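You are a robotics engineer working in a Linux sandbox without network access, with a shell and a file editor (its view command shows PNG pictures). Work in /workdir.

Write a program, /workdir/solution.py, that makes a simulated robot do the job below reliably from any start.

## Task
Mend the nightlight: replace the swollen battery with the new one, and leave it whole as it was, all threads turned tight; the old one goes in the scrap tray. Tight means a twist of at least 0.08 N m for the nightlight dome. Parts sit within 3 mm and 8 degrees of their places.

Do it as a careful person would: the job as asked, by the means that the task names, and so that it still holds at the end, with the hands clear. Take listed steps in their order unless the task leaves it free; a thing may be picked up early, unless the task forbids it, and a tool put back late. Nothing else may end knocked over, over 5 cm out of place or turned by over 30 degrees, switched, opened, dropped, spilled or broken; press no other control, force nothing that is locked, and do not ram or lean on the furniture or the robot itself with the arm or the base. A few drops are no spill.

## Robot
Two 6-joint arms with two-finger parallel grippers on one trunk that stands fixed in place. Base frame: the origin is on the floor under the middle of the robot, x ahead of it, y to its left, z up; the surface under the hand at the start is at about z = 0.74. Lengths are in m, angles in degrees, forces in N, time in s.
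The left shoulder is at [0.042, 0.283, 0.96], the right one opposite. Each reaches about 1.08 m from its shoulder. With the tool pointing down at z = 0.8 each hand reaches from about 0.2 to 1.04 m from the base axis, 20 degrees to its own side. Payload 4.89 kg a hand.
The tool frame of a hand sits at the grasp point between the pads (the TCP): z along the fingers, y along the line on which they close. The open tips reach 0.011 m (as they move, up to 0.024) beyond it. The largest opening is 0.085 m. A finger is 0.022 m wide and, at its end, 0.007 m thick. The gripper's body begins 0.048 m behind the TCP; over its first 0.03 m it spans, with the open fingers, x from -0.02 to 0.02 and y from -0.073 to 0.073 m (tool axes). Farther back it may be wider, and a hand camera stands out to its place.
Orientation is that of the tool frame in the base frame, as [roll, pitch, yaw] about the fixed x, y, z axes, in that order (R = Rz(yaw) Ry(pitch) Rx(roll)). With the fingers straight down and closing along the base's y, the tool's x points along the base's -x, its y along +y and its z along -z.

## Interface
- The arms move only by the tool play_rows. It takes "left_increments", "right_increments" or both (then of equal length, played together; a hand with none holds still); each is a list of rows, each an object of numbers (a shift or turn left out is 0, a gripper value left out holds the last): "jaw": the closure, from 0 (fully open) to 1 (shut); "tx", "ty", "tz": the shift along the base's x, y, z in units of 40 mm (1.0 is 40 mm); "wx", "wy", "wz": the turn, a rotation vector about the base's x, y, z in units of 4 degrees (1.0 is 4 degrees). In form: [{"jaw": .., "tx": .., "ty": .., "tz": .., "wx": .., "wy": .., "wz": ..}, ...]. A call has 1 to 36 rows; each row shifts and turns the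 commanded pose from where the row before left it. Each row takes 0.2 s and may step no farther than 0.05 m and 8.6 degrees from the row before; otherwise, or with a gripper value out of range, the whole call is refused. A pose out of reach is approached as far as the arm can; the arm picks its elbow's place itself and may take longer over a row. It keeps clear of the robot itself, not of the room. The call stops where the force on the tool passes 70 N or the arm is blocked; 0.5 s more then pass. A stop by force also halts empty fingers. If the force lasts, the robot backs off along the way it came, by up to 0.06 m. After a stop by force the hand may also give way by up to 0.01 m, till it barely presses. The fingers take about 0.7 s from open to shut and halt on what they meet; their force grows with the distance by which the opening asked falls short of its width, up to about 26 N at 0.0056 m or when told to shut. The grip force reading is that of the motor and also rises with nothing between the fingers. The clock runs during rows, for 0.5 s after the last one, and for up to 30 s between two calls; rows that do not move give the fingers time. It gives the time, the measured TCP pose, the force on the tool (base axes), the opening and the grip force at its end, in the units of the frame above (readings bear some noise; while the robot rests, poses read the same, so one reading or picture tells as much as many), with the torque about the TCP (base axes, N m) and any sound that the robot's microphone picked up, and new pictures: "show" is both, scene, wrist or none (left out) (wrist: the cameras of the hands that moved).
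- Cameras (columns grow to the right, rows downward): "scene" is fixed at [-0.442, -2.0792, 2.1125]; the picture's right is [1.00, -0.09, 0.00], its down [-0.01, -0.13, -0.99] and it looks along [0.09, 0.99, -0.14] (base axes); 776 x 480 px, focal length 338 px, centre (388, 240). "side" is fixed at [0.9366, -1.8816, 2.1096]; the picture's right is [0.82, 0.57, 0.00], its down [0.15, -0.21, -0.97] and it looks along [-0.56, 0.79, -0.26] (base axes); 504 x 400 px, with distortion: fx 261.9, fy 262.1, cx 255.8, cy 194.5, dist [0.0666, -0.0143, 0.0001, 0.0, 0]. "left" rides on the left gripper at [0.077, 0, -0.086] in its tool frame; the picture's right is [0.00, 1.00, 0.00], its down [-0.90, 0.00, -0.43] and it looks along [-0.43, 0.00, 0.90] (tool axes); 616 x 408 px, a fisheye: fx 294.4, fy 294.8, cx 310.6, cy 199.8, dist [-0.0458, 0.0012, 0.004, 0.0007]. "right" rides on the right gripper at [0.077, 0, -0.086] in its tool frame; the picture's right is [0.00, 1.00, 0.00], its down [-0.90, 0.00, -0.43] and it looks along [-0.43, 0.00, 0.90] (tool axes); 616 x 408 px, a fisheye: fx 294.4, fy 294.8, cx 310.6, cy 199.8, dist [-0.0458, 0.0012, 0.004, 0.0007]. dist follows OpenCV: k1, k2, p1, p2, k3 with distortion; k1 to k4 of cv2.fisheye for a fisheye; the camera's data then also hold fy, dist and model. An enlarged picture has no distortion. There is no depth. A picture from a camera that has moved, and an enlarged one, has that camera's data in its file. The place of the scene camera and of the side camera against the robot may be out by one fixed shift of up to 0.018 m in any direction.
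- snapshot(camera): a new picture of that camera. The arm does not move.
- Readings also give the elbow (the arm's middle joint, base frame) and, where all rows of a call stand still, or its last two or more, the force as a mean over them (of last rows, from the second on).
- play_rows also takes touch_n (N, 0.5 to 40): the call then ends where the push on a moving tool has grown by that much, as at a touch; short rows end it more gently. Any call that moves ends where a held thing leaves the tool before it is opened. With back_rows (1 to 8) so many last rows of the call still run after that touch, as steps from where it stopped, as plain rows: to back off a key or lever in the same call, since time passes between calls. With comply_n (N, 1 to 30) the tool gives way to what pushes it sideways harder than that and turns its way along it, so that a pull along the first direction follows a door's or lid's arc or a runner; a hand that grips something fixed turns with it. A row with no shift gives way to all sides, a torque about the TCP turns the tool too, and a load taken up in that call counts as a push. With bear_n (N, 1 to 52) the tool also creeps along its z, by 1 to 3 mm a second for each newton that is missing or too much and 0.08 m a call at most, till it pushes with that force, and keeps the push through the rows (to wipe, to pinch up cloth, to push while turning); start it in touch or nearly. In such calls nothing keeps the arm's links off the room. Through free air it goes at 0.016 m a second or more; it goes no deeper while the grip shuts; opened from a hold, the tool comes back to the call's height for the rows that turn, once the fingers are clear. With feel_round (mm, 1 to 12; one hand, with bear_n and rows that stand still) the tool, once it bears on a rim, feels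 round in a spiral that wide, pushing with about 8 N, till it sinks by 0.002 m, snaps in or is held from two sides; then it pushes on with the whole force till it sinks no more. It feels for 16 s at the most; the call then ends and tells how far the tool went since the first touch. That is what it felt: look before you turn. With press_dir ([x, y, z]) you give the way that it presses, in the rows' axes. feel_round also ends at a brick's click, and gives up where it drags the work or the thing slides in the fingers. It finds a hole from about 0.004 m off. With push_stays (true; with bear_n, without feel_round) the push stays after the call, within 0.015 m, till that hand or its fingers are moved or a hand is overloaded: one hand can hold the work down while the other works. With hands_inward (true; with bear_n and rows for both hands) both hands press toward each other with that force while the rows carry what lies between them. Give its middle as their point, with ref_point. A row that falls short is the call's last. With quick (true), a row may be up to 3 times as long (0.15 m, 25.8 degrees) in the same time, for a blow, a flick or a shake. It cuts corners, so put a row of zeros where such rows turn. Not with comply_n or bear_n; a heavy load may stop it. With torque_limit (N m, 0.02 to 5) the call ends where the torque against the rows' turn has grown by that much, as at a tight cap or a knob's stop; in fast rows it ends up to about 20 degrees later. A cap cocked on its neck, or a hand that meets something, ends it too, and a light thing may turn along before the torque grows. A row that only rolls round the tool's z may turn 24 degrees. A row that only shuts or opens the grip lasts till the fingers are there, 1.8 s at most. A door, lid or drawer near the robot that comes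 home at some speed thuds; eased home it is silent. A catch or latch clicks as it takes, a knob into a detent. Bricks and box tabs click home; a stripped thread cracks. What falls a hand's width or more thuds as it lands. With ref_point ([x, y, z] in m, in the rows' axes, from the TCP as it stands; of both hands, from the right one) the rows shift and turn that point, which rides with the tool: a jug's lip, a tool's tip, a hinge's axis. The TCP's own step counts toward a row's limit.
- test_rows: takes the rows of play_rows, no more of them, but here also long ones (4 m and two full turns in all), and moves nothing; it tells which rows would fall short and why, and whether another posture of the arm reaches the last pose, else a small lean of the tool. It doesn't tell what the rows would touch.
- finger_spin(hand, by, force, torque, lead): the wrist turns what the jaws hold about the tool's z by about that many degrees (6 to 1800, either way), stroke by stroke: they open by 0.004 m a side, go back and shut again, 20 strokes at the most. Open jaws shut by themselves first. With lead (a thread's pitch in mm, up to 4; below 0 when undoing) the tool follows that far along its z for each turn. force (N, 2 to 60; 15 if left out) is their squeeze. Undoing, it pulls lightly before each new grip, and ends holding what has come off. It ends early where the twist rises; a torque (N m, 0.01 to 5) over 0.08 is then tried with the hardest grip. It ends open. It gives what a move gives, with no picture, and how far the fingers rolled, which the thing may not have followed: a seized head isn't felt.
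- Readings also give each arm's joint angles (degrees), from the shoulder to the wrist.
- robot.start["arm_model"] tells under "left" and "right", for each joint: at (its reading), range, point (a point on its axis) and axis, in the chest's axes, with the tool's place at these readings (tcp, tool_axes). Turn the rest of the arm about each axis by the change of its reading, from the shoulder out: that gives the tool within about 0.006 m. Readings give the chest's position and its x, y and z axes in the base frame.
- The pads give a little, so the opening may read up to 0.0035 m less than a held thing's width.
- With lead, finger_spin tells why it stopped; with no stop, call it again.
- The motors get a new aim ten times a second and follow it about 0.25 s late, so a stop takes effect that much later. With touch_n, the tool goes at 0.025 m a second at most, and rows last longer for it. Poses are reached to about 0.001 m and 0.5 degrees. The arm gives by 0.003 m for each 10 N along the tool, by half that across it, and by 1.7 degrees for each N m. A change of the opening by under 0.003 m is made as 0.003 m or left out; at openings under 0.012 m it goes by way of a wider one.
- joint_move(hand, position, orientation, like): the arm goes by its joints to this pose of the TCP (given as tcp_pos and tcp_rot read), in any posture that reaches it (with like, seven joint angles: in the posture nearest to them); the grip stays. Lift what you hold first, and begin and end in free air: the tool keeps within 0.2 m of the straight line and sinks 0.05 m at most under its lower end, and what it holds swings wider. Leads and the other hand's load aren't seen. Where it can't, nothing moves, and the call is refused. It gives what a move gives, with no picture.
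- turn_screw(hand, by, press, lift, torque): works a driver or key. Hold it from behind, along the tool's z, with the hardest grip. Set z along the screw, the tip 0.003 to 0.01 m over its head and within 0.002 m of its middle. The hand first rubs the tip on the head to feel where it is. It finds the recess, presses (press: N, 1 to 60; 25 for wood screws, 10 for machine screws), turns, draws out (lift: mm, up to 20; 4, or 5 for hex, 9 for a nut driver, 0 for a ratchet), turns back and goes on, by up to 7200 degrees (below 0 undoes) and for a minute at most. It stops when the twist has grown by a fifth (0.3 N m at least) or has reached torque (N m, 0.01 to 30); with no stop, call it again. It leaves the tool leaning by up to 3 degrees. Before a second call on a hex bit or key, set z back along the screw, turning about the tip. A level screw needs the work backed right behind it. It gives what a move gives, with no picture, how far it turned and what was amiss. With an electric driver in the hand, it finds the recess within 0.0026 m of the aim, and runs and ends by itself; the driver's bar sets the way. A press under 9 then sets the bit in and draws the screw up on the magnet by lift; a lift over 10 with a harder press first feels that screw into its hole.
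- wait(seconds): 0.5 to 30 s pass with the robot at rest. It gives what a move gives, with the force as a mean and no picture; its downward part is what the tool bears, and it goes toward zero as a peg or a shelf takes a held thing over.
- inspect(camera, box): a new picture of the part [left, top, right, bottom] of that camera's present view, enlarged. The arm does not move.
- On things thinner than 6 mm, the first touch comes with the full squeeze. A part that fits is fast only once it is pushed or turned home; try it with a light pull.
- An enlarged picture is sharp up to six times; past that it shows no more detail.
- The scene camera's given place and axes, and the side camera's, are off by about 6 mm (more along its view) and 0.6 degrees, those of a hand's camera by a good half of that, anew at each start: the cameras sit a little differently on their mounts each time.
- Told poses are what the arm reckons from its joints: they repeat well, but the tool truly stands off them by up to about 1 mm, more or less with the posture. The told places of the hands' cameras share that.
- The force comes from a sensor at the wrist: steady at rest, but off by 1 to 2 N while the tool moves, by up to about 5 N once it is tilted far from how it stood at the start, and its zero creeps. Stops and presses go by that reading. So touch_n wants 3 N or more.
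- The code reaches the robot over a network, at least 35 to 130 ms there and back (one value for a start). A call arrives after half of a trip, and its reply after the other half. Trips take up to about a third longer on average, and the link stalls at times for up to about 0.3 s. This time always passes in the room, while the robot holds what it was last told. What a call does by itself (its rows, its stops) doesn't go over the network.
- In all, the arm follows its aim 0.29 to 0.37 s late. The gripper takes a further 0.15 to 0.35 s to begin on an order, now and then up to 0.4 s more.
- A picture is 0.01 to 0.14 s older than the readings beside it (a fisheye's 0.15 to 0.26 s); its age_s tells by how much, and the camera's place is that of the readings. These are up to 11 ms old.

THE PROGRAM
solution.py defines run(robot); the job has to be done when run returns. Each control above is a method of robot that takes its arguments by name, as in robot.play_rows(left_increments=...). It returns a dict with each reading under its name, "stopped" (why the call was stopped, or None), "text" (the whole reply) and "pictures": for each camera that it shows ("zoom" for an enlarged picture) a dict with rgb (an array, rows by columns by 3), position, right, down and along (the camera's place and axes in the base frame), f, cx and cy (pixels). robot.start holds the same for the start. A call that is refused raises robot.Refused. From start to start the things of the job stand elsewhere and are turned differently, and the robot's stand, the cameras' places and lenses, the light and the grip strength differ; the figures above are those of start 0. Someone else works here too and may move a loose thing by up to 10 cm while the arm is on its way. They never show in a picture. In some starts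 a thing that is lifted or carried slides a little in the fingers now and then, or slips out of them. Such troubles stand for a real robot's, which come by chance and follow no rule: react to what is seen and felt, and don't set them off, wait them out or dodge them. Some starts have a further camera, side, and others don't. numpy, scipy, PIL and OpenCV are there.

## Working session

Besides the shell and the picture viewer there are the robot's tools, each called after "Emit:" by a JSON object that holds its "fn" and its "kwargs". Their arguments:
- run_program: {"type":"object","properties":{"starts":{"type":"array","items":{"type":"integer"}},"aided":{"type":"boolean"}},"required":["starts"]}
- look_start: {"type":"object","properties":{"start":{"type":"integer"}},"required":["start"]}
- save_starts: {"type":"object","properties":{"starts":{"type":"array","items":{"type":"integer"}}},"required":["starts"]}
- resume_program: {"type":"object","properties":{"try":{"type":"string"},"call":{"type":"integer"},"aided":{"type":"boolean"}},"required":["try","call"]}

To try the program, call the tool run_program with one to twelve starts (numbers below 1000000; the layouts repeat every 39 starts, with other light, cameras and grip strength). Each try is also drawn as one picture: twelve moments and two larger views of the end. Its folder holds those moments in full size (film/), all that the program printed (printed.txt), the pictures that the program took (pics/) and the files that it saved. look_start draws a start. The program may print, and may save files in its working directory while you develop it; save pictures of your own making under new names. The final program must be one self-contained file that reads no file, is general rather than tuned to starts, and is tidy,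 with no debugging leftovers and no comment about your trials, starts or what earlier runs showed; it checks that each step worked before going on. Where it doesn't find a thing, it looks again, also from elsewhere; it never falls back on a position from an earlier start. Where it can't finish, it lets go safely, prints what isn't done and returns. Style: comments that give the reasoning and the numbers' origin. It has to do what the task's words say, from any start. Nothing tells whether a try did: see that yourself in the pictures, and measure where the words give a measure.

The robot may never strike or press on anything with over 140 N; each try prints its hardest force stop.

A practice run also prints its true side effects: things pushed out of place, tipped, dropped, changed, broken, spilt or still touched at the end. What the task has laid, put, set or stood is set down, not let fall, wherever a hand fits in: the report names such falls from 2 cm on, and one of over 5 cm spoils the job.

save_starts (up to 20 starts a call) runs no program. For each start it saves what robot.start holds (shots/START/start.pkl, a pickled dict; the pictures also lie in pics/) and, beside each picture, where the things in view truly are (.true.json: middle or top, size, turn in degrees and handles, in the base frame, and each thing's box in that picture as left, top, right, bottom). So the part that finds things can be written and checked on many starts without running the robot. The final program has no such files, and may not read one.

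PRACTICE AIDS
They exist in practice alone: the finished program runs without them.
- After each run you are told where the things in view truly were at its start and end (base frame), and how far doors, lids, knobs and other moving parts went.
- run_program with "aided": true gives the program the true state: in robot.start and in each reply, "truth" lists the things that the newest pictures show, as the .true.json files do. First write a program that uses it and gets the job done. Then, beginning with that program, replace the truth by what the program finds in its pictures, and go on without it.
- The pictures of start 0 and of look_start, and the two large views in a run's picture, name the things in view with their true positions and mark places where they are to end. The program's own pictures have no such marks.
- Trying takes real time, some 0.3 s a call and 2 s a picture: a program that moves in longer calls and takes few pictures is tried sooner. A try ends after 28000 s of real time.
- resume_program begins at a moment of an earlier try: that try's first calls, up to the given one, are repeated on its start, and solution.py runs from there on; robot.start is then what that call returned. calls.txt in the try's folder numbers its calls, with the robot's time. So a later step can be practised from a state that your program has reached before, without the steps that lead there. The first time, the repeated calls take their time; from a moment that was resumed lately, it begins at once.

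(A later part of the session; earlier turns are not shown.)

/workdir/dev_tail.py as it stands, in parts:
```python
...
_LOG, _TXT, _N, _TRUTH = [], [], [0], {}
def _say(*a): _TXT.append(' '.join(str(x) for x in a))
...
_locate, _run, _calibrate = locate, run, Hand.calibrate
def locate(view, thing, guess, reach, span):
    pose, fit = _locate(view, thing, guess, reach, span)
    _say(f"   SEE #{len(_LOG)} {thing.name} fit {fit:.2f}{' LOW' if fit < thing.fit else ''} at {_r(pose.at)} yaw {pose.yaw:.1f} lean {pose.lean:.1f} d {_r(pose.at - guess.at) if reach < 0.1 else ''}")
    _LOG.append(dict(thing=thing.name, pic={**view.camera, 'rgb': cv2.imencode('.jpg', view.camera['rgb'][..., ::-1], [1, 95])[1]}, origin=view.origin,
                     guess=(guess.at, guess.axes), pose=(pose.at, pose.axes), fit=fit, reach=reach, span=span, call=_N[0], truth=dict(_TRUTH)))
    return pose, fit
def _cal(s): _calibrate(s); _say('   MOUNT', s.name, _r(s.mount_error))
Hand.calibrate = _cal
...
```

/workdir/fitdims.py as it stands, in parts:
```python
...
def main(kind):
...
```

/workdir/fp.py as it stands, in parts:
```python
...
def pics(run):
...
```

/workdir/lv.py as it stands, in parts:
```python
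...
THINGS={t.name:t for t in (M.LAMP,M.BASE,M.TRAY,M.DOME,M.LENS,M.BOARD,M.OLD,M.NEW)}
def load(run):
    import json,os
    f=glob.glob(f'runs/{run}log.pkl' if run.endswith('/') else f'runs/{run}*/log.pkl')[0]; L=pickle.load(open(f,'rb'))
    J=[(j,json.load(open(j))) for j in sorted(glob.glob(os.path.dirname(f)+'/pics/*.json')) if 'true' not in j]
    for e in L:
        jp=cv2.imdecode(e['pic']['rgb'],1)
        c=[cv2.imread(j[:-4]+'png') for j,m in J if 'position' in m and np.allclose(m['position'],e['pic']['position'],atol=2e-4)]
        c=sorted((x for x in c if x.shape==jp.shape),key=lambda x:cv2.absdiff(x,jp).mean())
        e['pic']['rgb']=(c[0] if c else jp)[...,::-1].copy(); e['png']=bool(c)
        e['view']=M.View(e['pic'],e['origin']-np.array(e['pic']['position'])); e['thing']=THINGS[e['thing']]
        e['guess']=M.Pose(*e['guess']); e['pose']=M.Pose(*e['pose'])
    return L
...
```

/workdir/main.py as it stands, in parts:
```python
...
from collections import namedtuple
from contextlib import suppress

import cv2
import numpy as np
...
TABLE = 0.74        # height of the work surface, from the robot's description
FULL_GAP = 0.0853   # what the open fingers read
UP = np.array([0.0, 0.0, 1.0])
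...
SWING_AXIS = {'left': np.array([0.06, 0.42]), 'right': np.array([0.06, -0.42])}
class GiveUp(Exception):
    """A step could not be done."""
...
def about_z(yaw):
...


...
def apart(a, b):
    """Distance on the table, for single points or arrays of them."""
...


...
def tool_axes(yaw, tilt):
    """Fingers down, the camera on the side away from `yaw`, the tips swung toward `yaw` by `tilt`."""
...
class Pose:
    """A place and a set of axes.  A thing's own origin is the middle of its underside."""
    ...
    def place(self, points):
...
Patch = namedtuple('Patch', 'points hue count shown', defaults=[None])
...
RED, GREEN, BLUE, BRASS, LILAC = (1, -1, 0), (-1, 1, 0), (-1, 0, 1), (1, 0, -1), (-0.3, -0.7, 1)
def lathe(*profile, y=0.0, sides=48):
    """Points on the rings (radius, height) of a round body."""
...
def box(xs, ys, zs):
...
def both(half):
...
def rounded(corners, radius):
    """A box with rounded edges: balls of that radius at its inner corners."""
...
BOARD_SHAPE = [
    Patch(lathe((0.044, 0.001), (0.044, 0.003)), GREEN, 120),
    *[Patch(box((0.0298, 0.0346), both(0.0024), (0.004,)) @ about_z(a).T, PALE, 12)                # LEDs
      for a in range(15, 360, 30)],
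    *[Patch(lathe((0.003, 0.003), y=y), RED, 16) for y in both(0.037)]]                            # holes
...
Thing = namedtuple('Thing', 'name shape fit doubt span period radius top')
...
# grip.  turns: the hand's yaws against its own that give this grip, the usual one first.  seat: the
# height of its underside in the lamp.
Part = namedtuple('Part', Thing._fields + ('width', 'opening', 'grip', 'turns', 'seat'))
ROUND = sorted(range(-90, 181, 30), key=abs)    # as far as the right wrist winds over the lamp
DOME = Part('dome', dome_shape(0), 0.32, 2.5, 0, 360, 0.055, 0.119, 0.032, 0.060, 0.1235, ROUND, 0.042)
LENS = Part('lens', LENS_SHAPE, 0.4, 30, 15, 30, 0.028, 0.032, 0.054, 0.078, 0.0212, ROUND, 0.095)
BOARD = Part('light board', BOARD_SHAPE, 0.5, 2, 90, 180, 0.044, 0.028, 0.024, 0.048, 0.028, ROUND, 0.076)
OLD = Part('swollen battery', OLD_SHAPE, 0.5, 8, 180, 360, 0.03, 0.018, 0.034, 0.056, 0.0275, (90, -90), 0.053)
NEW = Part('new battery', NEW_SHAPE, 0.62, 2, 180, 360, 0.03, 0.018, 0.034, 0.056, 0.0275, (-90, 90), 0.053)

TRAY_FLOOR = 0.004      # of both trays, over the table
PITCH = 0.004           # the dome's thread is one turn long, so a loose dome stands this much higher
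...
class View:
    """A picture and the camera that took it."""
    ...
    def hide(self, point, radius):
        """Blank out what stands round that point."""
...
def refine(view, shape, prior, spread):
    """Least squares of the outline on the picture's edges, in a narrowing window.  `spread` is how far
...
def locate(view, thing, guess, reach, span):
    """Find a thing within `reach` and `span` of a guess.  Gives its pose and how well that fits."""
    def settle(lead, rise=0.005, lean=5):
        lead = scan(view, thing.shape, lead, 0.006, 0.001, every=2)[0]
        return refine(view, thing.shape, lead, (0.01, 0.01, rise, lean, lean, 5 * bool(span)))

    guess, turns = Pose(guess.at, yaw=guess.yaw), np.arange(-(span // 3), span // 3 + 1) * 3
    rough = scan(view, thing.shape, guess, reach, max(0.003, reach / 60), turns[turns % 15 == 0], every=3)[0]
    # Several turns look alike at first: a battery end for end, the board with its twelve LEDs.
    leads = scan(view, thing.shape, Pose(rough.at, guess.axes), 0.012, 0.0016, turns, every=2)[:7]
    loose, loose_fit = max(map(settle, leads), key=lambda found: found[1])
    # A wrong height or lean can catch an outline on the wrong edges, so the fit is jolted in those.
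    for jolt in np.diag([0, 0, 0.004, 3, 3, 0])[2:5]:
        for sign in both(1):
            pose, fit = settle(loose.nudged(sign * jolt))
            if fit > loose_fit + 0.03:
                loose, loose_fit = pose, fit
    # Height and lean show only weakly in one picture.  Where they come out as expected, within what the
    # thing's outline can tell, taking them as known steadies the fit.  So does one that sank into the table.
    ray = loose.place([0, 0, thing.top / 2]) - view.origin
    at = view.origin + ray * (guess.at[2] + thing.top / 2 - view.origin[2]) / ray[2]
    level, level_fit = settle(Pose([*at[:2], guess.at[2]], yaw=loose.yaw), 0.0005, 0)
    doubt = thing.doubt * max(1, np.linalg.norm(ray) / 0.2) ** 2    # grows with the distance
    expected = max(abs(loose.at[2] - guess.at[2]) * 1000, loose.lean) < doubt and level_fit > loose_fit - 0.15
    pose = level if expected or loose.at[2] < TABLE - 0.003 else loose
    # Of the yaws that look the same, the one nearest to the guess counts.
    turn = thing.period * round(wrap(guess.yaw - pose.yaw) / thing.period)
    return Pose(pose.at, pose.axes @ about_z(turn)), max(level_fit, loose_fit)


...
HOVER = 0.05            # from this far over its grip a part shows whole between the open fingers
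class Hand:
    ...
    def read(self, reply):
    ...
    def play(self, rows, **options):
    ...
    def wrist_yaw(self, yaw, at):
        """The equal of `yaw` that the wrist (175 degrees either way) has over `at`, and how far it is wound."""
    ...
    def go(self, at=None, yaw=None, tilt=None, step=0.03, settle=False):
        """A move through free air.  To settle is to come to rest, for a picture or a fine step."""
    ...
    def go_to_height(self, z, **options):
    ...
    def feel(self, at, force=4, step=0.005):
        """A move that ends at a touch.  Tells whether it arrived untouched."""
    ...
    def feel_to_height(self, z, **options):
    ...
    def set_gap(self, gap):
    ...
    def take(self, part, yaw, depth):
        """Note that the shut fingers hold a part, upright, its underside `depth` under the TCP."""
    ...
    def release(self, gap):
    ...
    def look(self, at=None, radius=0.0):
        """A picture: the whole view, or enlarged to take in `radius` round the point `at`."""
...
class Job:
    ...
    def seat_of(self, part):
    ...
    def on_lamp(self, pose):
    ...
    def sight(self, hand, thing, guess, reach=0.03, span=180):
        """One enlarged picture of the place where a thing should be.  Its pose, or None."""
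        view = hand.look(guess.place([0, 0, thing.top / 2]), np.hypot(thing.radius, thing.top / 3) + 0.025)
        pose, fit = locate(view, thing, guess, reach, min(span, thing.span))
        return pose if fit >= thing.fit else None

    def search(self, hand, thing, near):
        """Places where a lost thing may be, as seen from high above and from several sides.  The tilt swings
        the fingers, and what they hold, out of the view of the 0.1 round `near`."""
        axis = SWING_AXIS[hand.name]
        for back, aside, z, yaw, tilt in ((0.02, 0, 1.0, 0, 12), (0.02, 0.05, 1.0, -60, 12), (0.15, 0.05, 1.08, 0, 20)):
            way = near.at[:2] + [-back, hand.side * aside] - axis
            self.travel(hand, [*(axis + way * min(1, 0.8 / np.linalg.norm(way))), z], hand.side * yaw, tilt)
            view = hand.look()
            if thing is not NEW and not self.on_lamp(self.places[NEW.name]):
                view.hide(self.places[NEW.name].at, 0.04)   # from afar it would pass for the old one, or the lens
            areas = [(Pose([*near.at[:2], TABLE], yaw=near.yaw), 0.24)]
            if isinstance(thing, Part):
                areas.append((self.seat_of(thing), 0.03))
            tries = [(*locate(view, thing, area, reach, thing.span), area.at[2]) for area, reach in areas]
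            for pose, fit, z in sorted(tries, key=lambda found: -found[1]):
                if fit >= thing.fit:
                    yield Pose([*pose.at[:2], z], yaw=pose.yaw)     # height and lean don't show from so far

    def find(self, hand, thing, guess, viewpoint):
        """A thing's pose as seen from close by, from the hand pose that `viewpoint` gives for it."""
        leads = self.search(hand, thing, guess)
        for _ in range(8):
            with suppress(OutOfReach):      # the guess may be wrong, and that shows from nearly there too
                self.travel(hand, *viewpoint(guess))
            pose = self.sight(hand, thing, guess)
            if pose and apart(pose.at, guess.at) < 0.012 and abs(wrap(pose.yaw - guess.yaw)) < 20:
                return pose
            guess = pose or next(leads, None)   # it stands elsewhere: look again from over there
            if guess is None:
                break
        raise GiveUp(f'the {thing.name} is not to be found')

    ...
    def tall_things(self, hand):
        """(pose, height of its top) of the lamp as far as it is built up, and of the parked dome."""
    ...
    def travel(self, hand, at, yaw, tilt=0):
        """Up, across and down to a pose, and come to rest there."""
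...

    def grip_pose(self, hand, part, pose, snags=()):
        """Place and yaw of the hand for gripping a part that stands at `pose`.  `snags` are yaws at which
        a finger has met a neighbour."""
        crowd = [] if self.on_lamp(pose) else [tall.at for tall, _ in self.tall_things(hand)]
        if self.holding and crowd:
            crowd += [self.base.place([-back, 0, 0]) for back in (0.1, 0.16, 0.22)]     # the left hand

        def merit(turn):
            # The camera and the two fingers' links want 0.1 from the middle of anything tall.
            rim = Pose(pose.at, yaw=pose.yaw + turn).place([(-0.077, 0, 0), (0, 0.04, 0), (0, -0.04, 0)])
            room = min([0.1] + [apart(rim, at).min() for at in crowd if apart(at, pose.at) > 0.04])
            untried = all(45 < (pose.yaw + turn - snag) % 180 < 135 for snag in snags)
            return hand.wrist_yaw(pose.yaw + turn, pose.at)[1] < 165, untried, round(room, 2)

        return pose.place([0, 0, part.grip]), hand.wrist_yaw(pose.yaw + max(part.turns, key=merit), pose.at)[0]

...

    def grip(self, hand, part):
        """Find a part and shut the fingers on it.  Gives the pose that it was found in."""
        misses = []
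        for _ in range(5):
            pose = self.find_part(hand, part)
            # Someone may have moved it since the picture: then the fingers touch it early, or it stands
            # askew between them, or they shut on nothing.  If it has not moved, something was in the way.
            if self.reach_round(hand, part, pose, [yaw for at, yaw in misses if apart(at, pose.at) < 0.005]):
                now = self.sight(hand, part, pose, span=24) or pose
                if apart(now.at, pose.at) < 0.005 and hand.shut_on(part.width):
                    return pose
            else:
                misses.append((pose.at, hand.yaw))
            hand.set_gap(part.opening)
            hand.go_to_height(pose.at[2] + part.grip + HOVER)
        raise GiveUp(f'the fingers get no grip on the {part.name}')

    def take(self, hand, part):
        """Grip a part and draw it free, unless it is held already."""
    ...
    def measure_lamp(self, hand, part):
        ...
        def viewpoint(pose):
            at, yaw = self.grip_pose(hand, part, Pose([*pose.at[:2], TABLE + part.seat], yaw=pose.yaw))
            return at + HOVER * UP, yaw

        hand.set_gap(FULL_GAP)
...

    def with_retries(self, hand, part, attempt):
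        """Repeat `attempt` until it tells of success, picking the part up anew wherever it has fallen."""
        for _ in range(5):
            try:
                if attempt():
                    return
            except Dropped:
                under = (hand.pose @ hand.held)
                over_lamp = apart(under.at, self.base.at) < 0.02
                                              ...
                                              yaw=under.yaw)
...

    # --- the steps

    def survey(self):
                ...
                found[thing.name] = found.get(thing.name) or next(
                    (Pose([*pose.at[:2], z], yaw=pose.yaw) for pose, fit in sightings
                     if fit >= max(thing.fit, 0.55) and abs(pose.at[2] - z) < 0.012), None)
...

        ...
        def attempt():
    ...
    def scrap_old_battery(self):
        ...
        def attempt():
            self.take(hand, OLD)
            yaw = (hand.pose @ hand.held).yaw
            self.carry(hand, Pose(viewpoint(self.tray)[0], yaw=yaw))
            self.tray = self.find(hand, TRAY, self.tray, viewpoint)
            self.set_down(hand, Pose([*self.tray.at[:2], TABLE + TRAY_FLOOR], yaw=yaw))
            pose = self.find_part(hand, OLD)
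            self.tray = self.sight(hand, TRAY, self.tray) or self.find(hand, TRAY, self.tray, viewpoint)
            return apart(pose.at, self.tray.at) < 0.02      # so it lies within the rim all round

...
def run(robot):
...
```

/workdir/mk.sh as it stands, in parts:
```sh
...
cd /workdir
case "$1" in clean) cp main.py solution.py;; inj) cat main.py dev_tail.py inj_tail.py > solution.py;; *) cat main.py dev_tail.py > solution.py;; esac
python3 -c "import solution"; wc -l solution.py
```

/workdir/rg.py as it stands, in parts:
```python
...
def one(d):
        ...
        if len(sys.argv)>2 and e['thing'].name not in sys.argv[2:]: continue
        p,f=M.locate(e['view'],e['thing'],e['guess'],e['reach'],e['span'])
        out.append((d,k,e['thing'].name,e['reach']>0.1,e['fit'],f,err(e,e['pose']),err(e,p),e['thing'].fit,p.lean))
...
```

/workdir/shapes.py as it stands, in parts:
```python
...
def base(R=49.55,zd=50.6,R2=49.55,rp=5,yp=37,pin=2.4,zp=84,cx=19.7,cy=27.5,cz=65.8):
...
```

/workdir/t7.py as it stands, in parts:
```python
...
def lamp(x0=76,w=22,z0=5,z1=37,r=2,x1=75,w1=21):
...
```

View /workdir/v/a.png

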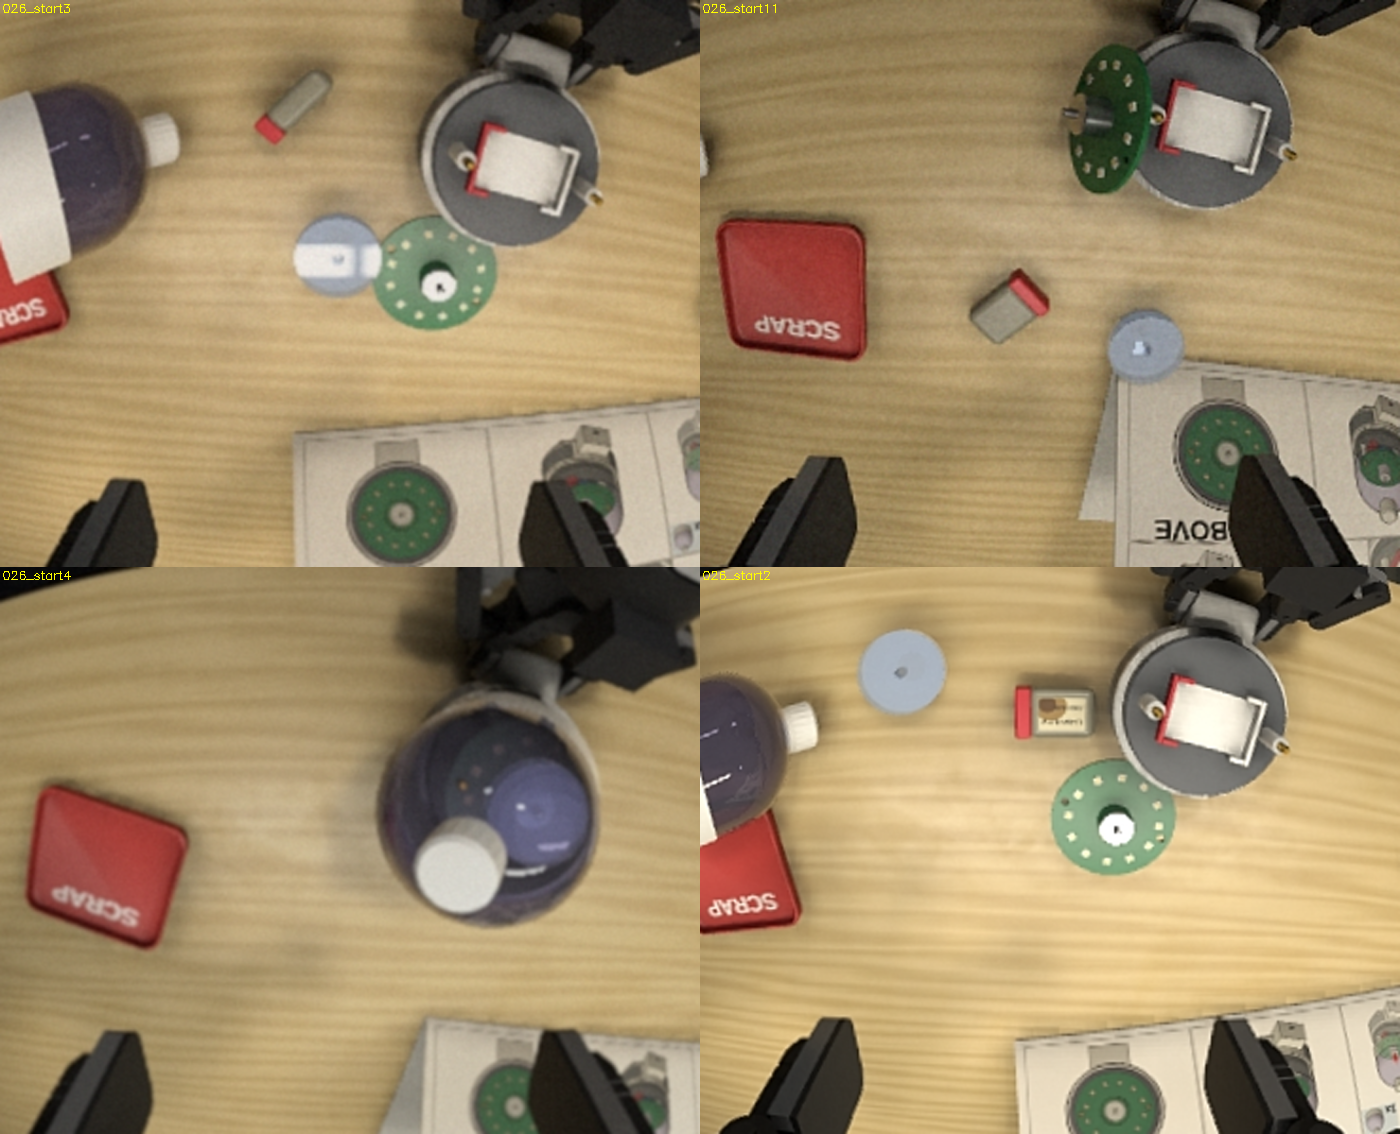

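```bash
cd /workdir && cat > f1.py <<'E'
import re,glob,sys,numpy as np,main as M,fp,db,cv2
from main import *
from o2 import draw
from multiprocessing import Pool
def fallen(part, shape, lean, height, **changes):
    axes = Rotation.from_euler('y', -lean, degrees=True).as_matrix()
    rest = Pose(height * UP - axes @ (part.top / 2 * UP), axes)
    shape = [Patch(rest.place(p.points), p.hue, p.count) for p in shape]
    return part._replace(shape=shape, top=2 * height, span=180, period=360, **changes)
BARE=[Patch(rounded(box(both(0.0116), (-0.012,0.0195), (0.005, 0.013)), 0.005), (-1,0,0.6), 100),Patch(box(both(0.0165), (-0.0235, -0.0157), (0.001,0.0176)), RED, 60)]
MOTOR=[BOARD_SHAPE[0],Patch(lathe((0.012,0.004),(0.012,0.018)),(1,-1,0.3),50)]
W={'dome':{'hook':fallen(DOME,DOME.shape,25,0.117),'side':fallen(DOME,DOME.shape,127,0.047)},
   'lens':{'flip':fallen(LENS,LENS.shape[:1],180,0.016)},
   'light board':{'l33':fallen(BOARD,MOTOR,33,0.035),'l70':fallen(BOARD,MOTOR,70,0.046)},
   'swollen battery':{'side':fallen(OLD,BARE,90,0.017),'back':fallen(OLD,BARE,180,0.009)}}
P={p.name:p for p in (DOME,LENS,BOARD,OLD)}
def one(run):
    out=[]
    lines=[l for l in open(f'runs/{run}/printed.txt') if '->' in l]
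    import lv; L=lv.load(run+'/'); base=None
    log=open(f'runs/{run}/log.txt').read()
    err=np.array(eval(re.search(r'MOUNT right (\[.*\])',log)[1]))/1000
    work=np.array(eval(re.search(r'slide_lamp.go +(\[.*?\])',log)[1]))/1000+about_z(-10)@[0.072,0,0]; work[2]=TABLE
    ps=[p for p in fp.pics(run) if 1.08<p[1]['position'][2]<1.1]
    for l,(j,m,T) in zip(lines,ps):
        name=l.split(' d ')[0]; part=P[name]; v=View(m,tool_axes(0,10)@err)
        near=Pose([m['position'][0]+0.09,m['position'][1],TABLE],yaw=-10)
        res=[]
        for k,(way,g,reach) in {'up':(part,near,0.24),'seat':(part,Pose(work+part.seat*UP,yaw=-10),0.03),**{k:(w,near,0.24) for k,w in W[name].items()}}.items():
            pose,fit=locate(v,way,g,reach,way.span)
            mid=pose.place([0,0,way.top/2]); ray=mid-v.origin; at=v.origin+ray*(g.at[2]+way.top/2-v.origin[2])/ray[2]
            lp,lf=refine(v,way.shape,Pose([*at[:2],g.at[2]],yaw=pose.yaw),(0.01,0.01,0.0005,0,0,5*bool(way.span)))
            res.append((lf,k,fit,lp,way))
        res.sort(key=lambda r:-r[0])
        print(run[9:],l.strip()[:50].ljust(50),' | '.join(f"{k} {lf:.2f}/{f:.2f} r{apart(p.at,work)*1000:.0f}" for lf,k,f,p,w in res),flush=True)
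    return out
if __name__=='__main__':
    Pool(2).map(one,[d[5:] for d in sorted(glob.glob('runs/026*'))])
E
export OMP_NUM_THREADS=1; time python3 f1.py | sort -k2,2 -s
```

```text
10 dome d 40 -> r 33 z 117 tilt 25 yaw -99.0          hook 0.56/0.57 r33 | side 0.28/0.30 r5 | seat 0.20/0.26 r30 | up 0.15/0.24 r68
0 dome d 87 -> r 177 z 47 tilt 127 yaw 49.0          up 0.25/0.36 r7 | seat 0.24/0.29 r29 | side 0.23/0.26 r5 | hook 0.20/0.20 r227
11 dome d 81 -> r 374 z 47 tilt 127 yaw 109.0         up 0.24/0.39 r3 | hook 0.23/0.26 r303 | side 0.23/0.26 r6 | seat 0.21/0.24 r28
1 dome d 78 -> r 339 z 47 tilt 127 yaw -66.0         side 0.47/0.55 r339 | up 0.28/0.39 r3 | hook 0.19/0.22 r274 | seat 0.18/0.27 r26
2 dome d 63 -> r 294 z 47 tilt 127 yaw -71.0         side 0.40/0.45 r297 | up 0.29/0.39 r3 | seat 0.25/0.28 r27 | hook 0.16/0.20 r238
4 dome d 15 -> r 32 z 117 tilt 25 yaw -100.0         hook 0.46/0.53 r33 | side 0.27/0.29 r10 | up 0.21/0.23 r71 | seat 0.15/0.30 r25
5 dome d 15 -> r 29 z 117 tilt 24 yaw 87.0           hook 0.45/0.48 r29 | side 0.26/0.28 r6 | seat 0.21/0.24 r25 | up 0.12/0.10 r285
6 dome d 22 -> r 32 z 117 tilt 25 yaw -98.0          hook 0.42/0.42 r33 | side 0.23/0.31 r14 | up 0.18/0.21 r72 | seat 0.13/0.22 r27
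3 dome d 61 -> r 251 z 47 tilt 127 yaw 70.0          side 0.41/0.43 r251 | up 0.32/0.43 r8 | hook 0.23/0.25 r214 | seat 0.16/0.18 r25
7 dome d 74 -> r 983 z -692 tilt 127 yaw -132.0      side 0.18/0.23 r374 | seat 0.17/0.18 r30 | hook 0.16/0.16 r25 | up 0.13/0.14 r240
8 dome d 23 -> r 416 z 59 tilt 0 yaw 89.0            up 0.28/0.40 r5 | hook 0.22/0.24 r331 | side 0.22/0.23 r326 | seat 0.20/0.30 r26
9 dome d 29 -> r 32 z 117 tilt 25 yaw 79.0           hook 0.51/0.52 r31 | side 0.24/0.27 r13 | up 0.19/0.22 r68 | seat 0.15/0.22 r22
0 lens d 86 -> r 93 z 16 tilt 0 yaw -99.0            up 0.77/1.00 r91 | flip 0.33/0.99 r89 | seat 0.18/0.22 r5
0 lens d 33 -> r 259 z 16 tilt 0 yaw 168.0           up 0.69/0.95 r255 | flip 0.41/1.00 r242 | seat 0.19/0.20 r7
0 lens d 38 -> r 178 z 16 tilt 0 yaw -93.0           up 0.72/1.00 r176 | flip 0.38/1.00 r167 | seat 0.19/0.20 r5
11 lens d 20 -> r 162 z 17 tilt 174 yaw 18.0          flip 0.97/0.99 r161 | up 0.61/0.93 r173 | seat 0.19/0.20 r7
1 lens d 80 -> r 81 z 16 tilt 0 yaw -99.0            up 0.65/0.98 r81 | flip 0.33/0.97 r79 | seat 0.16/0.16 r10
1 lens d 21 -> r 80 z 16 tilt 180 yaw 168.0          flip 0.61/1.00 r80 | up 0.54/1.00 r84 | seat 0.15/0.19 r10
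2 lens d 74 -> r 180 z 16 tilt 180 yaw 95.0          flip 0.91/1.00 r182 | up 0.55/1.00 r187 | seat 0.20/0.20 r6
3 lens d 41 -> r 222 z 16 tilt 0 yaw -94.0           up 0.75/0.94 r220 | flip 0.33/0.97 r210 | seat 0.15/0.20 r5
7 lens d 38 -> r 220 z 16 tilt 0 yaw -112.0          seat 0.59/0.77 r3 | flip 0.38/0.38 r46 | up 0.26/0.32 r59
3 lens d 21 -> r 120 z 16 tilt 180 yaw 179.0         flip 0.97/1.00 r118 | up 0.31/1.00 r122 | seat 0.20/0.21 r5
7 lens d 23 -> r 213 z 16 tilt 0 yaw -109.0          up 0.73/1.00 r223 | flip 0.34/1.00 r216 | seat 0.19/0.19 r15
7 lens d 34 -> r 106 z 16 tilt 180 yaw 55.0          up 0.75/0.99 r217 | flip 0.37/0.99 r209 | seat 0.18/0.19 r15
8 lens d 89 -> r 89 z 16 tilt 0 yaw -99.0            up 0.85/1.00 r89 | flip 0.33/1.00 r85 | seat 0.17/0.21 r8
8 lens d 39 -> r 80 z 16 tilt 180 yaw 125.0          flip 0.88/1.00 r80 | up 0.49/1.00 r83 | seat 0.20/0.22 r9
0 light board d 89 -> r 139 z 14 tilt 0 yaw -51.0    up 1.00/1.00 r138 | l33 0.42/0.73 r128 | l70 0.28/0.31 r139 | seat 0.18/0.20 r14
11 light board d 17 -> r 98 z 14 tilt 0 yaw -100.0    up 0.92/0.93 r97 | l33 0.33/0.33 r86 | l70 0.26/0.38 r251 | seat 0.10/0.11 r25
11 light board d 45 -> r 98 z 14 tilt 0 yaw -94.0     up 1.00/1.00 r97 | l33 0.38/0.44 r100 | l70 0.25/0.37 r251 | seat 0.20/0.22 r17
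11 light board d 66 -> r 67 z 46 tilt 71 yaw -142.0   l70 0.69/0.74 r67 | up 0.26/0.27 r52 | l33 0.21/0.24 r64 | seat 0.16/0.20 r27
1 light board d 21 -> r 123 z 14 tilt 0 yaw -129.0   up 0.93/0.93 r123 | l33 0.34/0.35 r111 | l70 0.23/0.34 r21 | seat 0.16/0.22 r14
2 light board d 24 -> r 97 z 33 tilt 29 yaw -113.0   l33 0.74/0.94 r95 | l70 0.32/0.71 r73 | up 0.30/0.42 r108 | seat 0.20/0.22 r26
3 light board d 27 -> r 87 z 38 tilt 37 yaw -116.0   l33 0.51/0.80 r87 | l70 0.22/0.31 r16 | seat 0.21/0.21 r16 | up 0.20/0.32 r72
7 light board d 26 -> r 98 z 14 tilt 0 yaw -109.0    seat 0.96/0.96 r3 | l33 0.44/0.45 r16 | l70 0.41/0.41 r14 | up 0.22/0.24 r30
7 light board d 63 -> r 105 z 14 tilt 0 yaw -88.0    up 0.90/0.92 r99 | l33 0.33/0.34 r89 | l70 0.26/0.34 r17 | seat 0.11/0.11 r24
7 light board d 66 -> r 97 z 14 tilt 0 yaw -82.0     up 0.99/0.99 r108 | l33 0.41/0.44 r98 | l70 0.24/0.34 r20 | seat 0.19/0.18 r15
8 light board d 60 -> r 141 z 14 tilt 0 yaw -144.0   up 0.98/0.99 r142 | l33 0.29/0.44 r142 | l70 0.24/0.24 r17 | seat 0.22/0.21 r28
8 light board d 20 -> r 17 z 95 tilt 13 yaw -102.0   seat 0.42/1.00 r17 | l70 0.41/0.41 r13 | l33 0.36/0.45 r13 | up 0.29/0.35 r19
11 swollen battery d 27 -> r 181 z 9 tilt 180 yaw 130 back 0.69/0.80 r180 | seat 0.35/0.37 r13 | side 0.33/0.35 r40 | up 0.28/0.32 r69
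2 swollen battery d 87 -> r 86 z 9 tilt 0 yaw -90.0  up 0.72/0.73 r87 | back 0.56/0.71 r87 | side 0.49/0.54 r87 | seat 0.32/0.32 r2
2 swollen battery d 36 -> r 97 z 25 tilt 40 yaw -144 up 0.61/0.66 r98 | side 0.36/0.57 r333 | seat 0.31/0.31 r2 | back 0.31/0.40 r95
3 swollen battery d 59 -> r 128 z 17 tilt 90 yaw -45 side 0.79/0.80 r128 | seat 0.31/0.31 r11 | up 0.29/0.34 r88 | back 0.19/0.36 r33
7 swollen battery d 56 -> r 56 z 105 tilt 1 yaw -100 seat 0.72/0.72 r3 | side 0.39/0.40 r32 | back 0.34/0.36 r30 | up 0.26/0.31 r101
7 swollen battery d 64 -> r 56 z 105 tilt 1 yaw -100 up 0.75/0.75 r166 | side 0.64/0.66 r161 | back 0.58/0.71 r166 | seat 0.32/0.34 r5
real	2m26.537s
user	4m33.966s
sys	0m5.301s
```

```bash
cd /workdir && cat kin.py | head -40; python3 - <<'E'
import pickle
s=pickle.load(open('/workdir/shots/0/start.pkl','rb')); m=s['arm_model']['right']
print(m if not isinstance(m,dict) else {k:v for k,v in m.items()})
E
```

```text
import pickle,json,glob,numpy as np
from scipy.spatial.transform import Rotation as Rot
from scipy.optimize import least_squares
from lib0 import down,Rz
d=pickle.load(open('shots/0/start.pkl','rb')); M=d['arm_model']
J=[0,1,3,4,5,6]
def fk(h,q):
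    m=M[h]; R=np.eye(3); t=np.zeros(3); pts=[]
    for j,a in zip(J,q):
        P=np.array(m['point'][j]); A=np.array(m['axis'][j]); A=A/np.linalg.norm(A)
        pts.append(R@P+t)
        Q=Rot.from_rotvec(A*np.radians(a-m['at'][j])).as_matrix()
        t=t+R@(P-Q@P); R=R@Q
    o=np.array([0,0,0.96])
    return R@np.array(m['tcp'])+t+o, R@np.array(m['tool_axes']).T, np.array(pts)+o
def ik(h,p,R):
    m=M[h]; q0=np.array([10,45,70,110,90,0.]); rg=np.array(m['range'])[J]
    def f(q):
        a,b,_=fk(h,q); return np.r_[(a-p)*1000,Rot.from_matrix(b@R.T).as_rotvec(degrees=True)]
    r=least_squares(f,q0,bounds=(rg[:,0],rg[:,1])); return r.x,np.linalg.norm(r.fun)
def caps(h,p,R):
    q,e=ik(h,p,R); a,b,P=fk(h,q); z=b[:,2]
    n=P[4]-P[3]; n/=np.linalg.norm(n); ax=P[5]-P[4]; ax/=np.linalg.norm(ax)
    return [(P[1],P[2]-n*0+n*0.127,0.06),(P[2],P[3],0.045),(P[3]-n*0.05,P[4],0.042),(P[4]-ax*0.05,P[5],0.042),(P[5]-z*0.055,a-z*0.1,0.042),(a-z*0.07+b[:,1]*0.055,a-z*0.07-b[:,1]*0.055,0.02),(a-z*0.086+b[:,0]*0.077,a-z*0.11,0.022)],q,e
def dist(A,B):
    best=(9,)
    s=np.linspace(0,1,12)[:,None]
    for i,(a0,a1,ra) in enumerate(A):
        for j,(b0,b1,rb) in enumerate(B):
            dd=np.linalg.norm((a0+s*(a1-a0))[:,None]-(b0+s*(b1-b0))[None],axis=2).min()-ra-rb
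            if dd<best[0]: best=(round(dd,3),i,j)
    return best
def holder(c,yaw,tilt=35): return np.r_[c,0.766]+Rz(yaw)@[-0.071,0,0],down(yaw,tilt)
if __name__=='__main__':
    for s in range(39):
        T={}
        for f in glob.glob(f'shots/{s}/pics/*.true.json'):
            for t in json.load(open(f))['things']: T[t['name']]=t
        c=T['nightlight dome']['centre'][:2]; yaw=T['nightlight dome']['yaw']+90
        q,e=ik('left',*holder(c,yaw))
{'at': [1.85, 9.07, 0.0, 91.39, 100.46, 90.0, 1.85], 'range': [[-170.0, 170.0], [-95.0, 112.0], [0.0, 0.0], [2.0, 164.0], [-66.0, 273.0], [-170.0, 170.0], [-175.0, 175.0]], 'point': [[0.06, -0.42, 0.0], [0.0555, -0.2821, 0.0], [0.0555, -0.2821, 0.0], [0.1268, -0.4108, 0.4197], [0.512, -0.3984, 0.3485], [0.5079, -0.2715, 0.3485], [0.6079, -0.2682, 0.2485]], 'axis': [[0.0, 0.0, 1.0], [-0.0323, 0.9995, 0.0], [0.0, 0.0, 0.0], [-0.0323, 0.9995, 0.0], [0.0323, -0.9995, 0.0], [-0.9995, -0.0323, 0.0001], [-0.0001, 0.0001, -1.0]], 'slides': [False, False, False, False, False, False, False], 'tcp': [0.6079, -0.2682, 0.1064], 'tool_axes': [[-1.0, -0.0001, 0.0001], [-0.0001, 1.0, 0.0001], [-0.0001, 0.0001, -1.0]]}
```

```bash
cd /workdir && cp main.py main_v3.py && python3 - <<'E'
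s=open('main.py').read()
def rep(a,b,n=1):
    global s
    assert s.count(a)==n,(a,s.count(a))
    s=s.replace(a,b)

rep('''# height of its underside in the lamp.
Part = namedtuple('Part', Thing._fields + ('width', 'opening', 'grip', 'turns', 'seat'))
''','''# height of its underside in the lamp.  lean: how far it lies from upright; the hand tilts along with it.
Part = namedtuple('Part', Thing._fields + ('width', 'opening', 'grip', 'turns', 'seat', 'lean'), defaults=[0])
''')
rep('''TRAY_FLOOR = 0.004 ''','''
def askew(part, shape, lean, along, height, **changes):
    """A part that leans toward -x.  It is gripped `along` its axis, at that height over the table."""
    axes = Rotation.from_euler('y', -lean, degrees=True).as_matrix()
    shape = [Patch((patch.points - along * UP) @ axes.T + height * UP, patch.hue, patch.count) for patch in shape]
    return part._replace(shape=shape, lean=lean, grip=height, **{'span': 180, 'period': 360, 'turns': (0,), **changes})


def label_down(width, height):
    """The old battery where its label doesn't show: a grey body and a red end."""
    body = rounded(box(both(width / 2 - 0.0054), (-0.012, 0.0195), (0.005, height - 0.005)), 0.005)
    end = box(both(width / 2 - 0.0005), (-0.0235, -0.0157), (0.001, height - 0.0004))
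    return OLD._replace(shape=[Patch(body, (-1, 0, 0.6), 100), Patch(end, RED, 60)], top=height, width=width,
                        opening=width + 0.022, grip=height + 0.0095)


# The other ways in which a part comes to rest when it slips over the lamp's edge: the dome hooked on
# the lens or on its side, the lens upside down, the board propped against the lamp.
MOTOR = Patch(lathe((0.012, 0.004), (0.012, 0.018)), (1, -1, 0.3), 50)
FALLEN = {
    DOME.name: [askew(DOME, DOME.shape, 25, 0.1235, 0.175, top=0.2),
                askew(DOME, DOME.shape, 127, 0.112, 0.024, radius=0.11)],
    LENS.name: [askew(LENS, LENS.shape[:1], 180, 0.006, 0.026, span=0, turns=ROUND)],
    BOARD.name: [askew(BOARD, [BOARD.shape[0], MOTOR], 33, 0.028, 0.047, top=0.06)],
    OLD.name: [label_down(0.034, 0.018), label_down(0.018, 0.034)]}
# The steepest tilts at the table, with the camera under the hand and on top of it.
TILT_RANGE = (45, -80)

TRAY_FLOOR = 0.004 ''')
rep('''    """Find a thing within `reach` and `span` of a guess.  Gives its pose and how well that fits."""''',
    '''    """Find a thing within `reach` and `span` of a guess.  Gives its pose, how well that fits, and how
    well it fits when it stands level at the guessed height."""''')
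rep("max(level_fit, loose_fit)\n","max(level_fit, loose_fit), level_fit\n")
rep("        pose, fit = locate(view, thing, guess, reach, min(span","        pose, fit, _ = locate(view, thing, guess, reach, min(span")
rep("for pose, fit in sightings","for pose, fit, _ in sightings")
a=s.index("    def search(self"); b=s.index("    def find(self")
s=s[:a]+'''    def search(self, hand, things, near):
        """Leads (thing, pose) to a thing that is lost, as seen from high above and from several sides.  The
        tilt swings the fingers, and what they hold, out of the view of the 0.1 round `near`."""
        axis, thing = SWING_AXIS[hand.name], things[0]
        areas = [(each, Pose([*near.at[:2], TABLE], yaw=near.yaw), 0.24) for each in things]
        if isinstance(thing, Part):
            areas.append((thing, self.seat_of(thing), 0.03))
        for back, aside, z, yaw, tilt in ((0.02, 0, 1.0, 0, 12), (0.02, 0.05, 1.0, -60, 12), (0.15, 0.05, 1.08, 0, 20)):
            way = near.at[:2] + [-back, hand.side * aside] - axis
            self.travel(hand, [*(axis + way * min(1, 0.8 / np.linalg.norm(way))), z], hand.side * yaw, tilt)
            view, leads = hand.look(), []
            if thing is not NEW and not self.on_lamp(self.places[NEW.name]):
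                view.hide(self.places[NEW.name].at, 0.04)   # from afar it would pass for the old one, or the lens
            for each, area, reach in areas:
                pose, fit, level_fit = locate(view, each, area, reach, each.span)
                if fit >= each.fit:     # height and lean don't show from so far
                    leads.append((fit + level_fit, each, Pose([*pose.at[:2], area.at[2]], yaw=pose.yaw)))
            yield from (lead[1:] for lead in sorted(leads, key=lambda lead: -lead[0]))

'''+s[b:]
rep("        leads = self.search(hand, thing, guess)\n","        leads = (pose for _, pose in self.search(hand, [thing], guess))\n")

# gripping with a tilt
a=s.index("    def grip_pose(self"); b=s.index("    def grip(self")
s=s[:a]+'''    def over_part(self, hand, part, pose, snags=()):
        """Place, yaw and tilt of the hand from which it goes straight on to grip a part that stands at
        `pose`.  `snags` are yaws at which a finger has met a neighbour."""
        tilt = min(part.lean, TILT_RANGE[0])
        crowd = [] if self.on_lamp(pose) else [tall.at for tall, _ in self.tall_things(hand)]
        if self.holding and crowd:
            crowd += [self.base.place([-back, 0, 0]) for back in (0.1, 0.16, 0.22)]     # the left hand

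        def merit(turn):
            # The camera and the two fingers' links want 0.1 from the middle of anything tall.
            rim = (Pose(pose.place([0, 0, part.grip]), tool_axes(pose.yaw + turn, tilt))
                   .place([(0.077, 0, -0.086), (0, 0.04, 0), (0, -0.04, 0)]))
            room = min([0.1] + [apart(rim, at).min() for at in crowd if apart(at, pose.at) > 0.04])
            untried = all(45 < (pose.yaw + turn - snag) % 180 < 135 for snag in snags)
            return hand.wrist_yaw(pose.yaw + turn, pose.at)[1] < 165, untried, round(room, 2)

        yaw = hand.wrist_yaw(pose.yaw + max(part.turns, key=merit), pose.at)[0]
        return pose.place([0, 0, part.grip]) - HOVER * tool_axes(yaw, tilt)[:, 2], yaw, tilt

    def find_part(self, hand, part):
        hand.set_gap(part.opening)
        self.places[part.name] = self.find(hand, part, self.places[part.name], partial(self.over_part, hand, part))
        return self.places[part.name]

    def reach_round(self, hand, part, pose, snags=()):
        """Lower the open fingers to either side of a part.  Tells whether they got there."""
        hand.go(*self.over_part(hand, part, pose, snags), settle=True)
        at = pose.place([0, 0, part.grip])
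        # Where a finger keeps landing on something low, such as a tray's rim, a shallower grip has to do.
        return hand.feel(at) or hand.pose.at[2] < at[2] + 0.003 + 0.002 * len(snags)

'''+s[b:]
rep('''            at, yaw = self.grip_pose(hand, part, Pose([*pose.at[:2], TABLE + part.seat], yaw=pose.yaw))
            return at + HOVER * UP, yaw
''','''            return self.over_part(hand, part, Pose([*pose.at[:2], TABLE + part.seat], yaw=pose.yaw))
''')
rep("from contextlib import suppress\n","from contextlib import suppress\nfrom functools import partial\n")

a=s.index("    def with_retries(self"); b=s.index("    # --- the steps")
s=s[:a]+'''    def stand_up(self, hand):
        """Turn the held part upright and set it on the board's spot, which is free whenever another round
        part is under way.  The lens gets only two thirds of its half turn, and tips over the rest."""
        part, spot = hand.part, self.spots[BOARD.name]
        high = max(hand.aim.at[2] + 0.08, TABLE + 0.2)
        hand.go_to_height(high)
        hand.go(tilt=0)
        self.travel(hand, [*spot.at[:2], high], 180)    # so that the wrist goes down in front of the table
        hand.go(tilt=max(min(part.lean, TILT_RANGE[0]) - part.lean, TILT_RANGE[1]))
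        if hand.feel_to_height(TABLE + 0.015):
            raise GiveUp(f'there is nothing under the {part.name}')
        hand.release(part.opening)
        self.places[part.name] = spot
        hand.go(hand.aim.at - 0.07 * hand.aim.axes[:, 2])
        hand.go_to_height(high)
        hand.go(tilt=0)

    def recover(self, hand, part):
        """Look from above where and how a part has fallen.  One that is not upright is picked up."""
        under = hand.pose @ hand.held
        near = Pose([*under.at[:2], TABLE], yaw=under.yaw)
        hand.set_gap(FULL_GAP)
        lying, self.places[part.name] = next(self.search(hand, [part, *FALLEN.get(part.name, ())], near), (part, near))
        if lying is not part:
            self.take(hand, lying)
        if lying.lean:
            self.stand_up(hand)

    def with_retries(self, hand, part, attempt):
        """Repeat `attempt` until it tells of success, picking the part up anew wherever it has fallen."""
        fallen = False
        for _ in range(6):
            try:
                if fallen:
                    self.recover(hand, part)
                fallen = False
                if attempt():
                    return
            except Dropped:
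                fallen = True
        raise GiveUp(f'the {part.name} would not stay in the fingers or in its place')

'''+s[b:]
rep('''            yaw = (hand.pose @ hand.held).yaw
''','''            battery, yaw = hand.part, (hand.pose @ hand.held).yaw
''')
rep("            pose = self.find_part(hand, OLD)\n","            pose = self.find_part(hand, battery)\n")
open('main.py','w').write(s)

d=open('dev_tail.py').read()
d=d.replace("    pose, fit = _locate(view, thing, guess, reach, span)","    pose, fit, lf = _locate(view, thing, guess, reach, span)\n    _w = 1 + [id(x) for x in FALLEN.get(thing.name, [])].index(id(thing)) if any(x is thing for x in FALLEN.get(thing.name, [])) else 0")
d=d.replace("{thing.name} fit {fit:.2f}{","{thing.name}{'*' * _w} fit {fit:.2f}/{lf:.2f}{").replace("dict(thing=thing.name,","dict(thing=thing.name, way=_w,").replace("    return pose, fit\n","    return pose, fit, lf\n")
open('dev_tail.py','w').write(d)
l=open('lv.py').read()
l=l.replace("e['thing']=THINGS[e['thing']]","e['thing']=M.FALLEN[e['thing']][e['way']-1] if e.get('way') else THINGS[e['thing']]")
open('lv.py','w').write(l)
r=open('rg.py').read().replace("p,f=M.locate(","p,f,_=M.locate("); open('rg.py','w').write(r)
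E
cat > drop_tail.py <<'E'


# ===== edge-drop injection: each listed part slips once over the lamp's edge =====
_carry, _todo = Job.carry, {}
def carry(s, hand, target):
    part = hand.part
    if not _todo.get('rng'):
        _todo['rng'] = np.random.default_rng(int(abs(s.left.pose.at[0] * 1e6 + s.work.at[1] * 1e7 + s.home.at[0] * 1e7)))
    if apart(hand.aim.at, s.base.at) < 0.01 and not s.on_lamp(target) and part.name in _DROPS and part.name not in _todo:
        _todo[part.name] = 1
        way = target.at - s.base.at; way[2] = 0; way /= np.linalg.norm(way)
        d = _todo['rng'].uniform(*_DROPS[part.name])
        _carry(s, hand, s.seat_of(part)); hand.go(hand.aim.at + d * way, settle=True)
        hand.part = None; hand.play([{'jaw': 0.0}] + [{}] * 4); hand.play([{'jaw': 1.0}])
        _say('   INJECT drop', part.name, round(d * 1000)); _todo['d'] = d
        raise Dropped
    _carry(s, hand, target)
_search = Job.search
def search(s, hand, things, near):
    for k, (thing, pose) in enumerate(_search(s, hand, things, near)):
        if len(things) > 1:
            t = _TRUTH.get({'dome': 'nightlight dome', 'lens': 'prism lens'}.get(thing.name, thing.name))
            print(f"{thing.name} d{_todo.get('d', 0) * 1000:.0f}: way {[x is thing for x in things].index(True)} r{apart(pose.at, s.base.at) * 1000:.0f}; true tilt {t['tilt']} r{apart(t['centre'], s.base.at) * 1000:.0f} z{t['centre'][2]}")
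        yield thing, pose
Job.carry, Job.search = carry, search
class _Enough(Exception): pass
def _stop(s): raise GiveUp('ENOUGH')
Job.fit_new_battery = _stop
E
cat > mkd.sh <<'E'
#!/bin/bash
cd /workdir; (cat main.py dev_tail.py drop_tail.py; echo "_DROPS = $1") > solution.py; python3 -c "import solution"
E
chmod +x mkd.sh; ./mkd.sh "{'dome': (0.014, 0.04), 'lens': (0.018, 0.04), 'light board': (0.02, 0.03), 'swollen battery': (0.02, 0.05)}"
```

```text
(no output)
```

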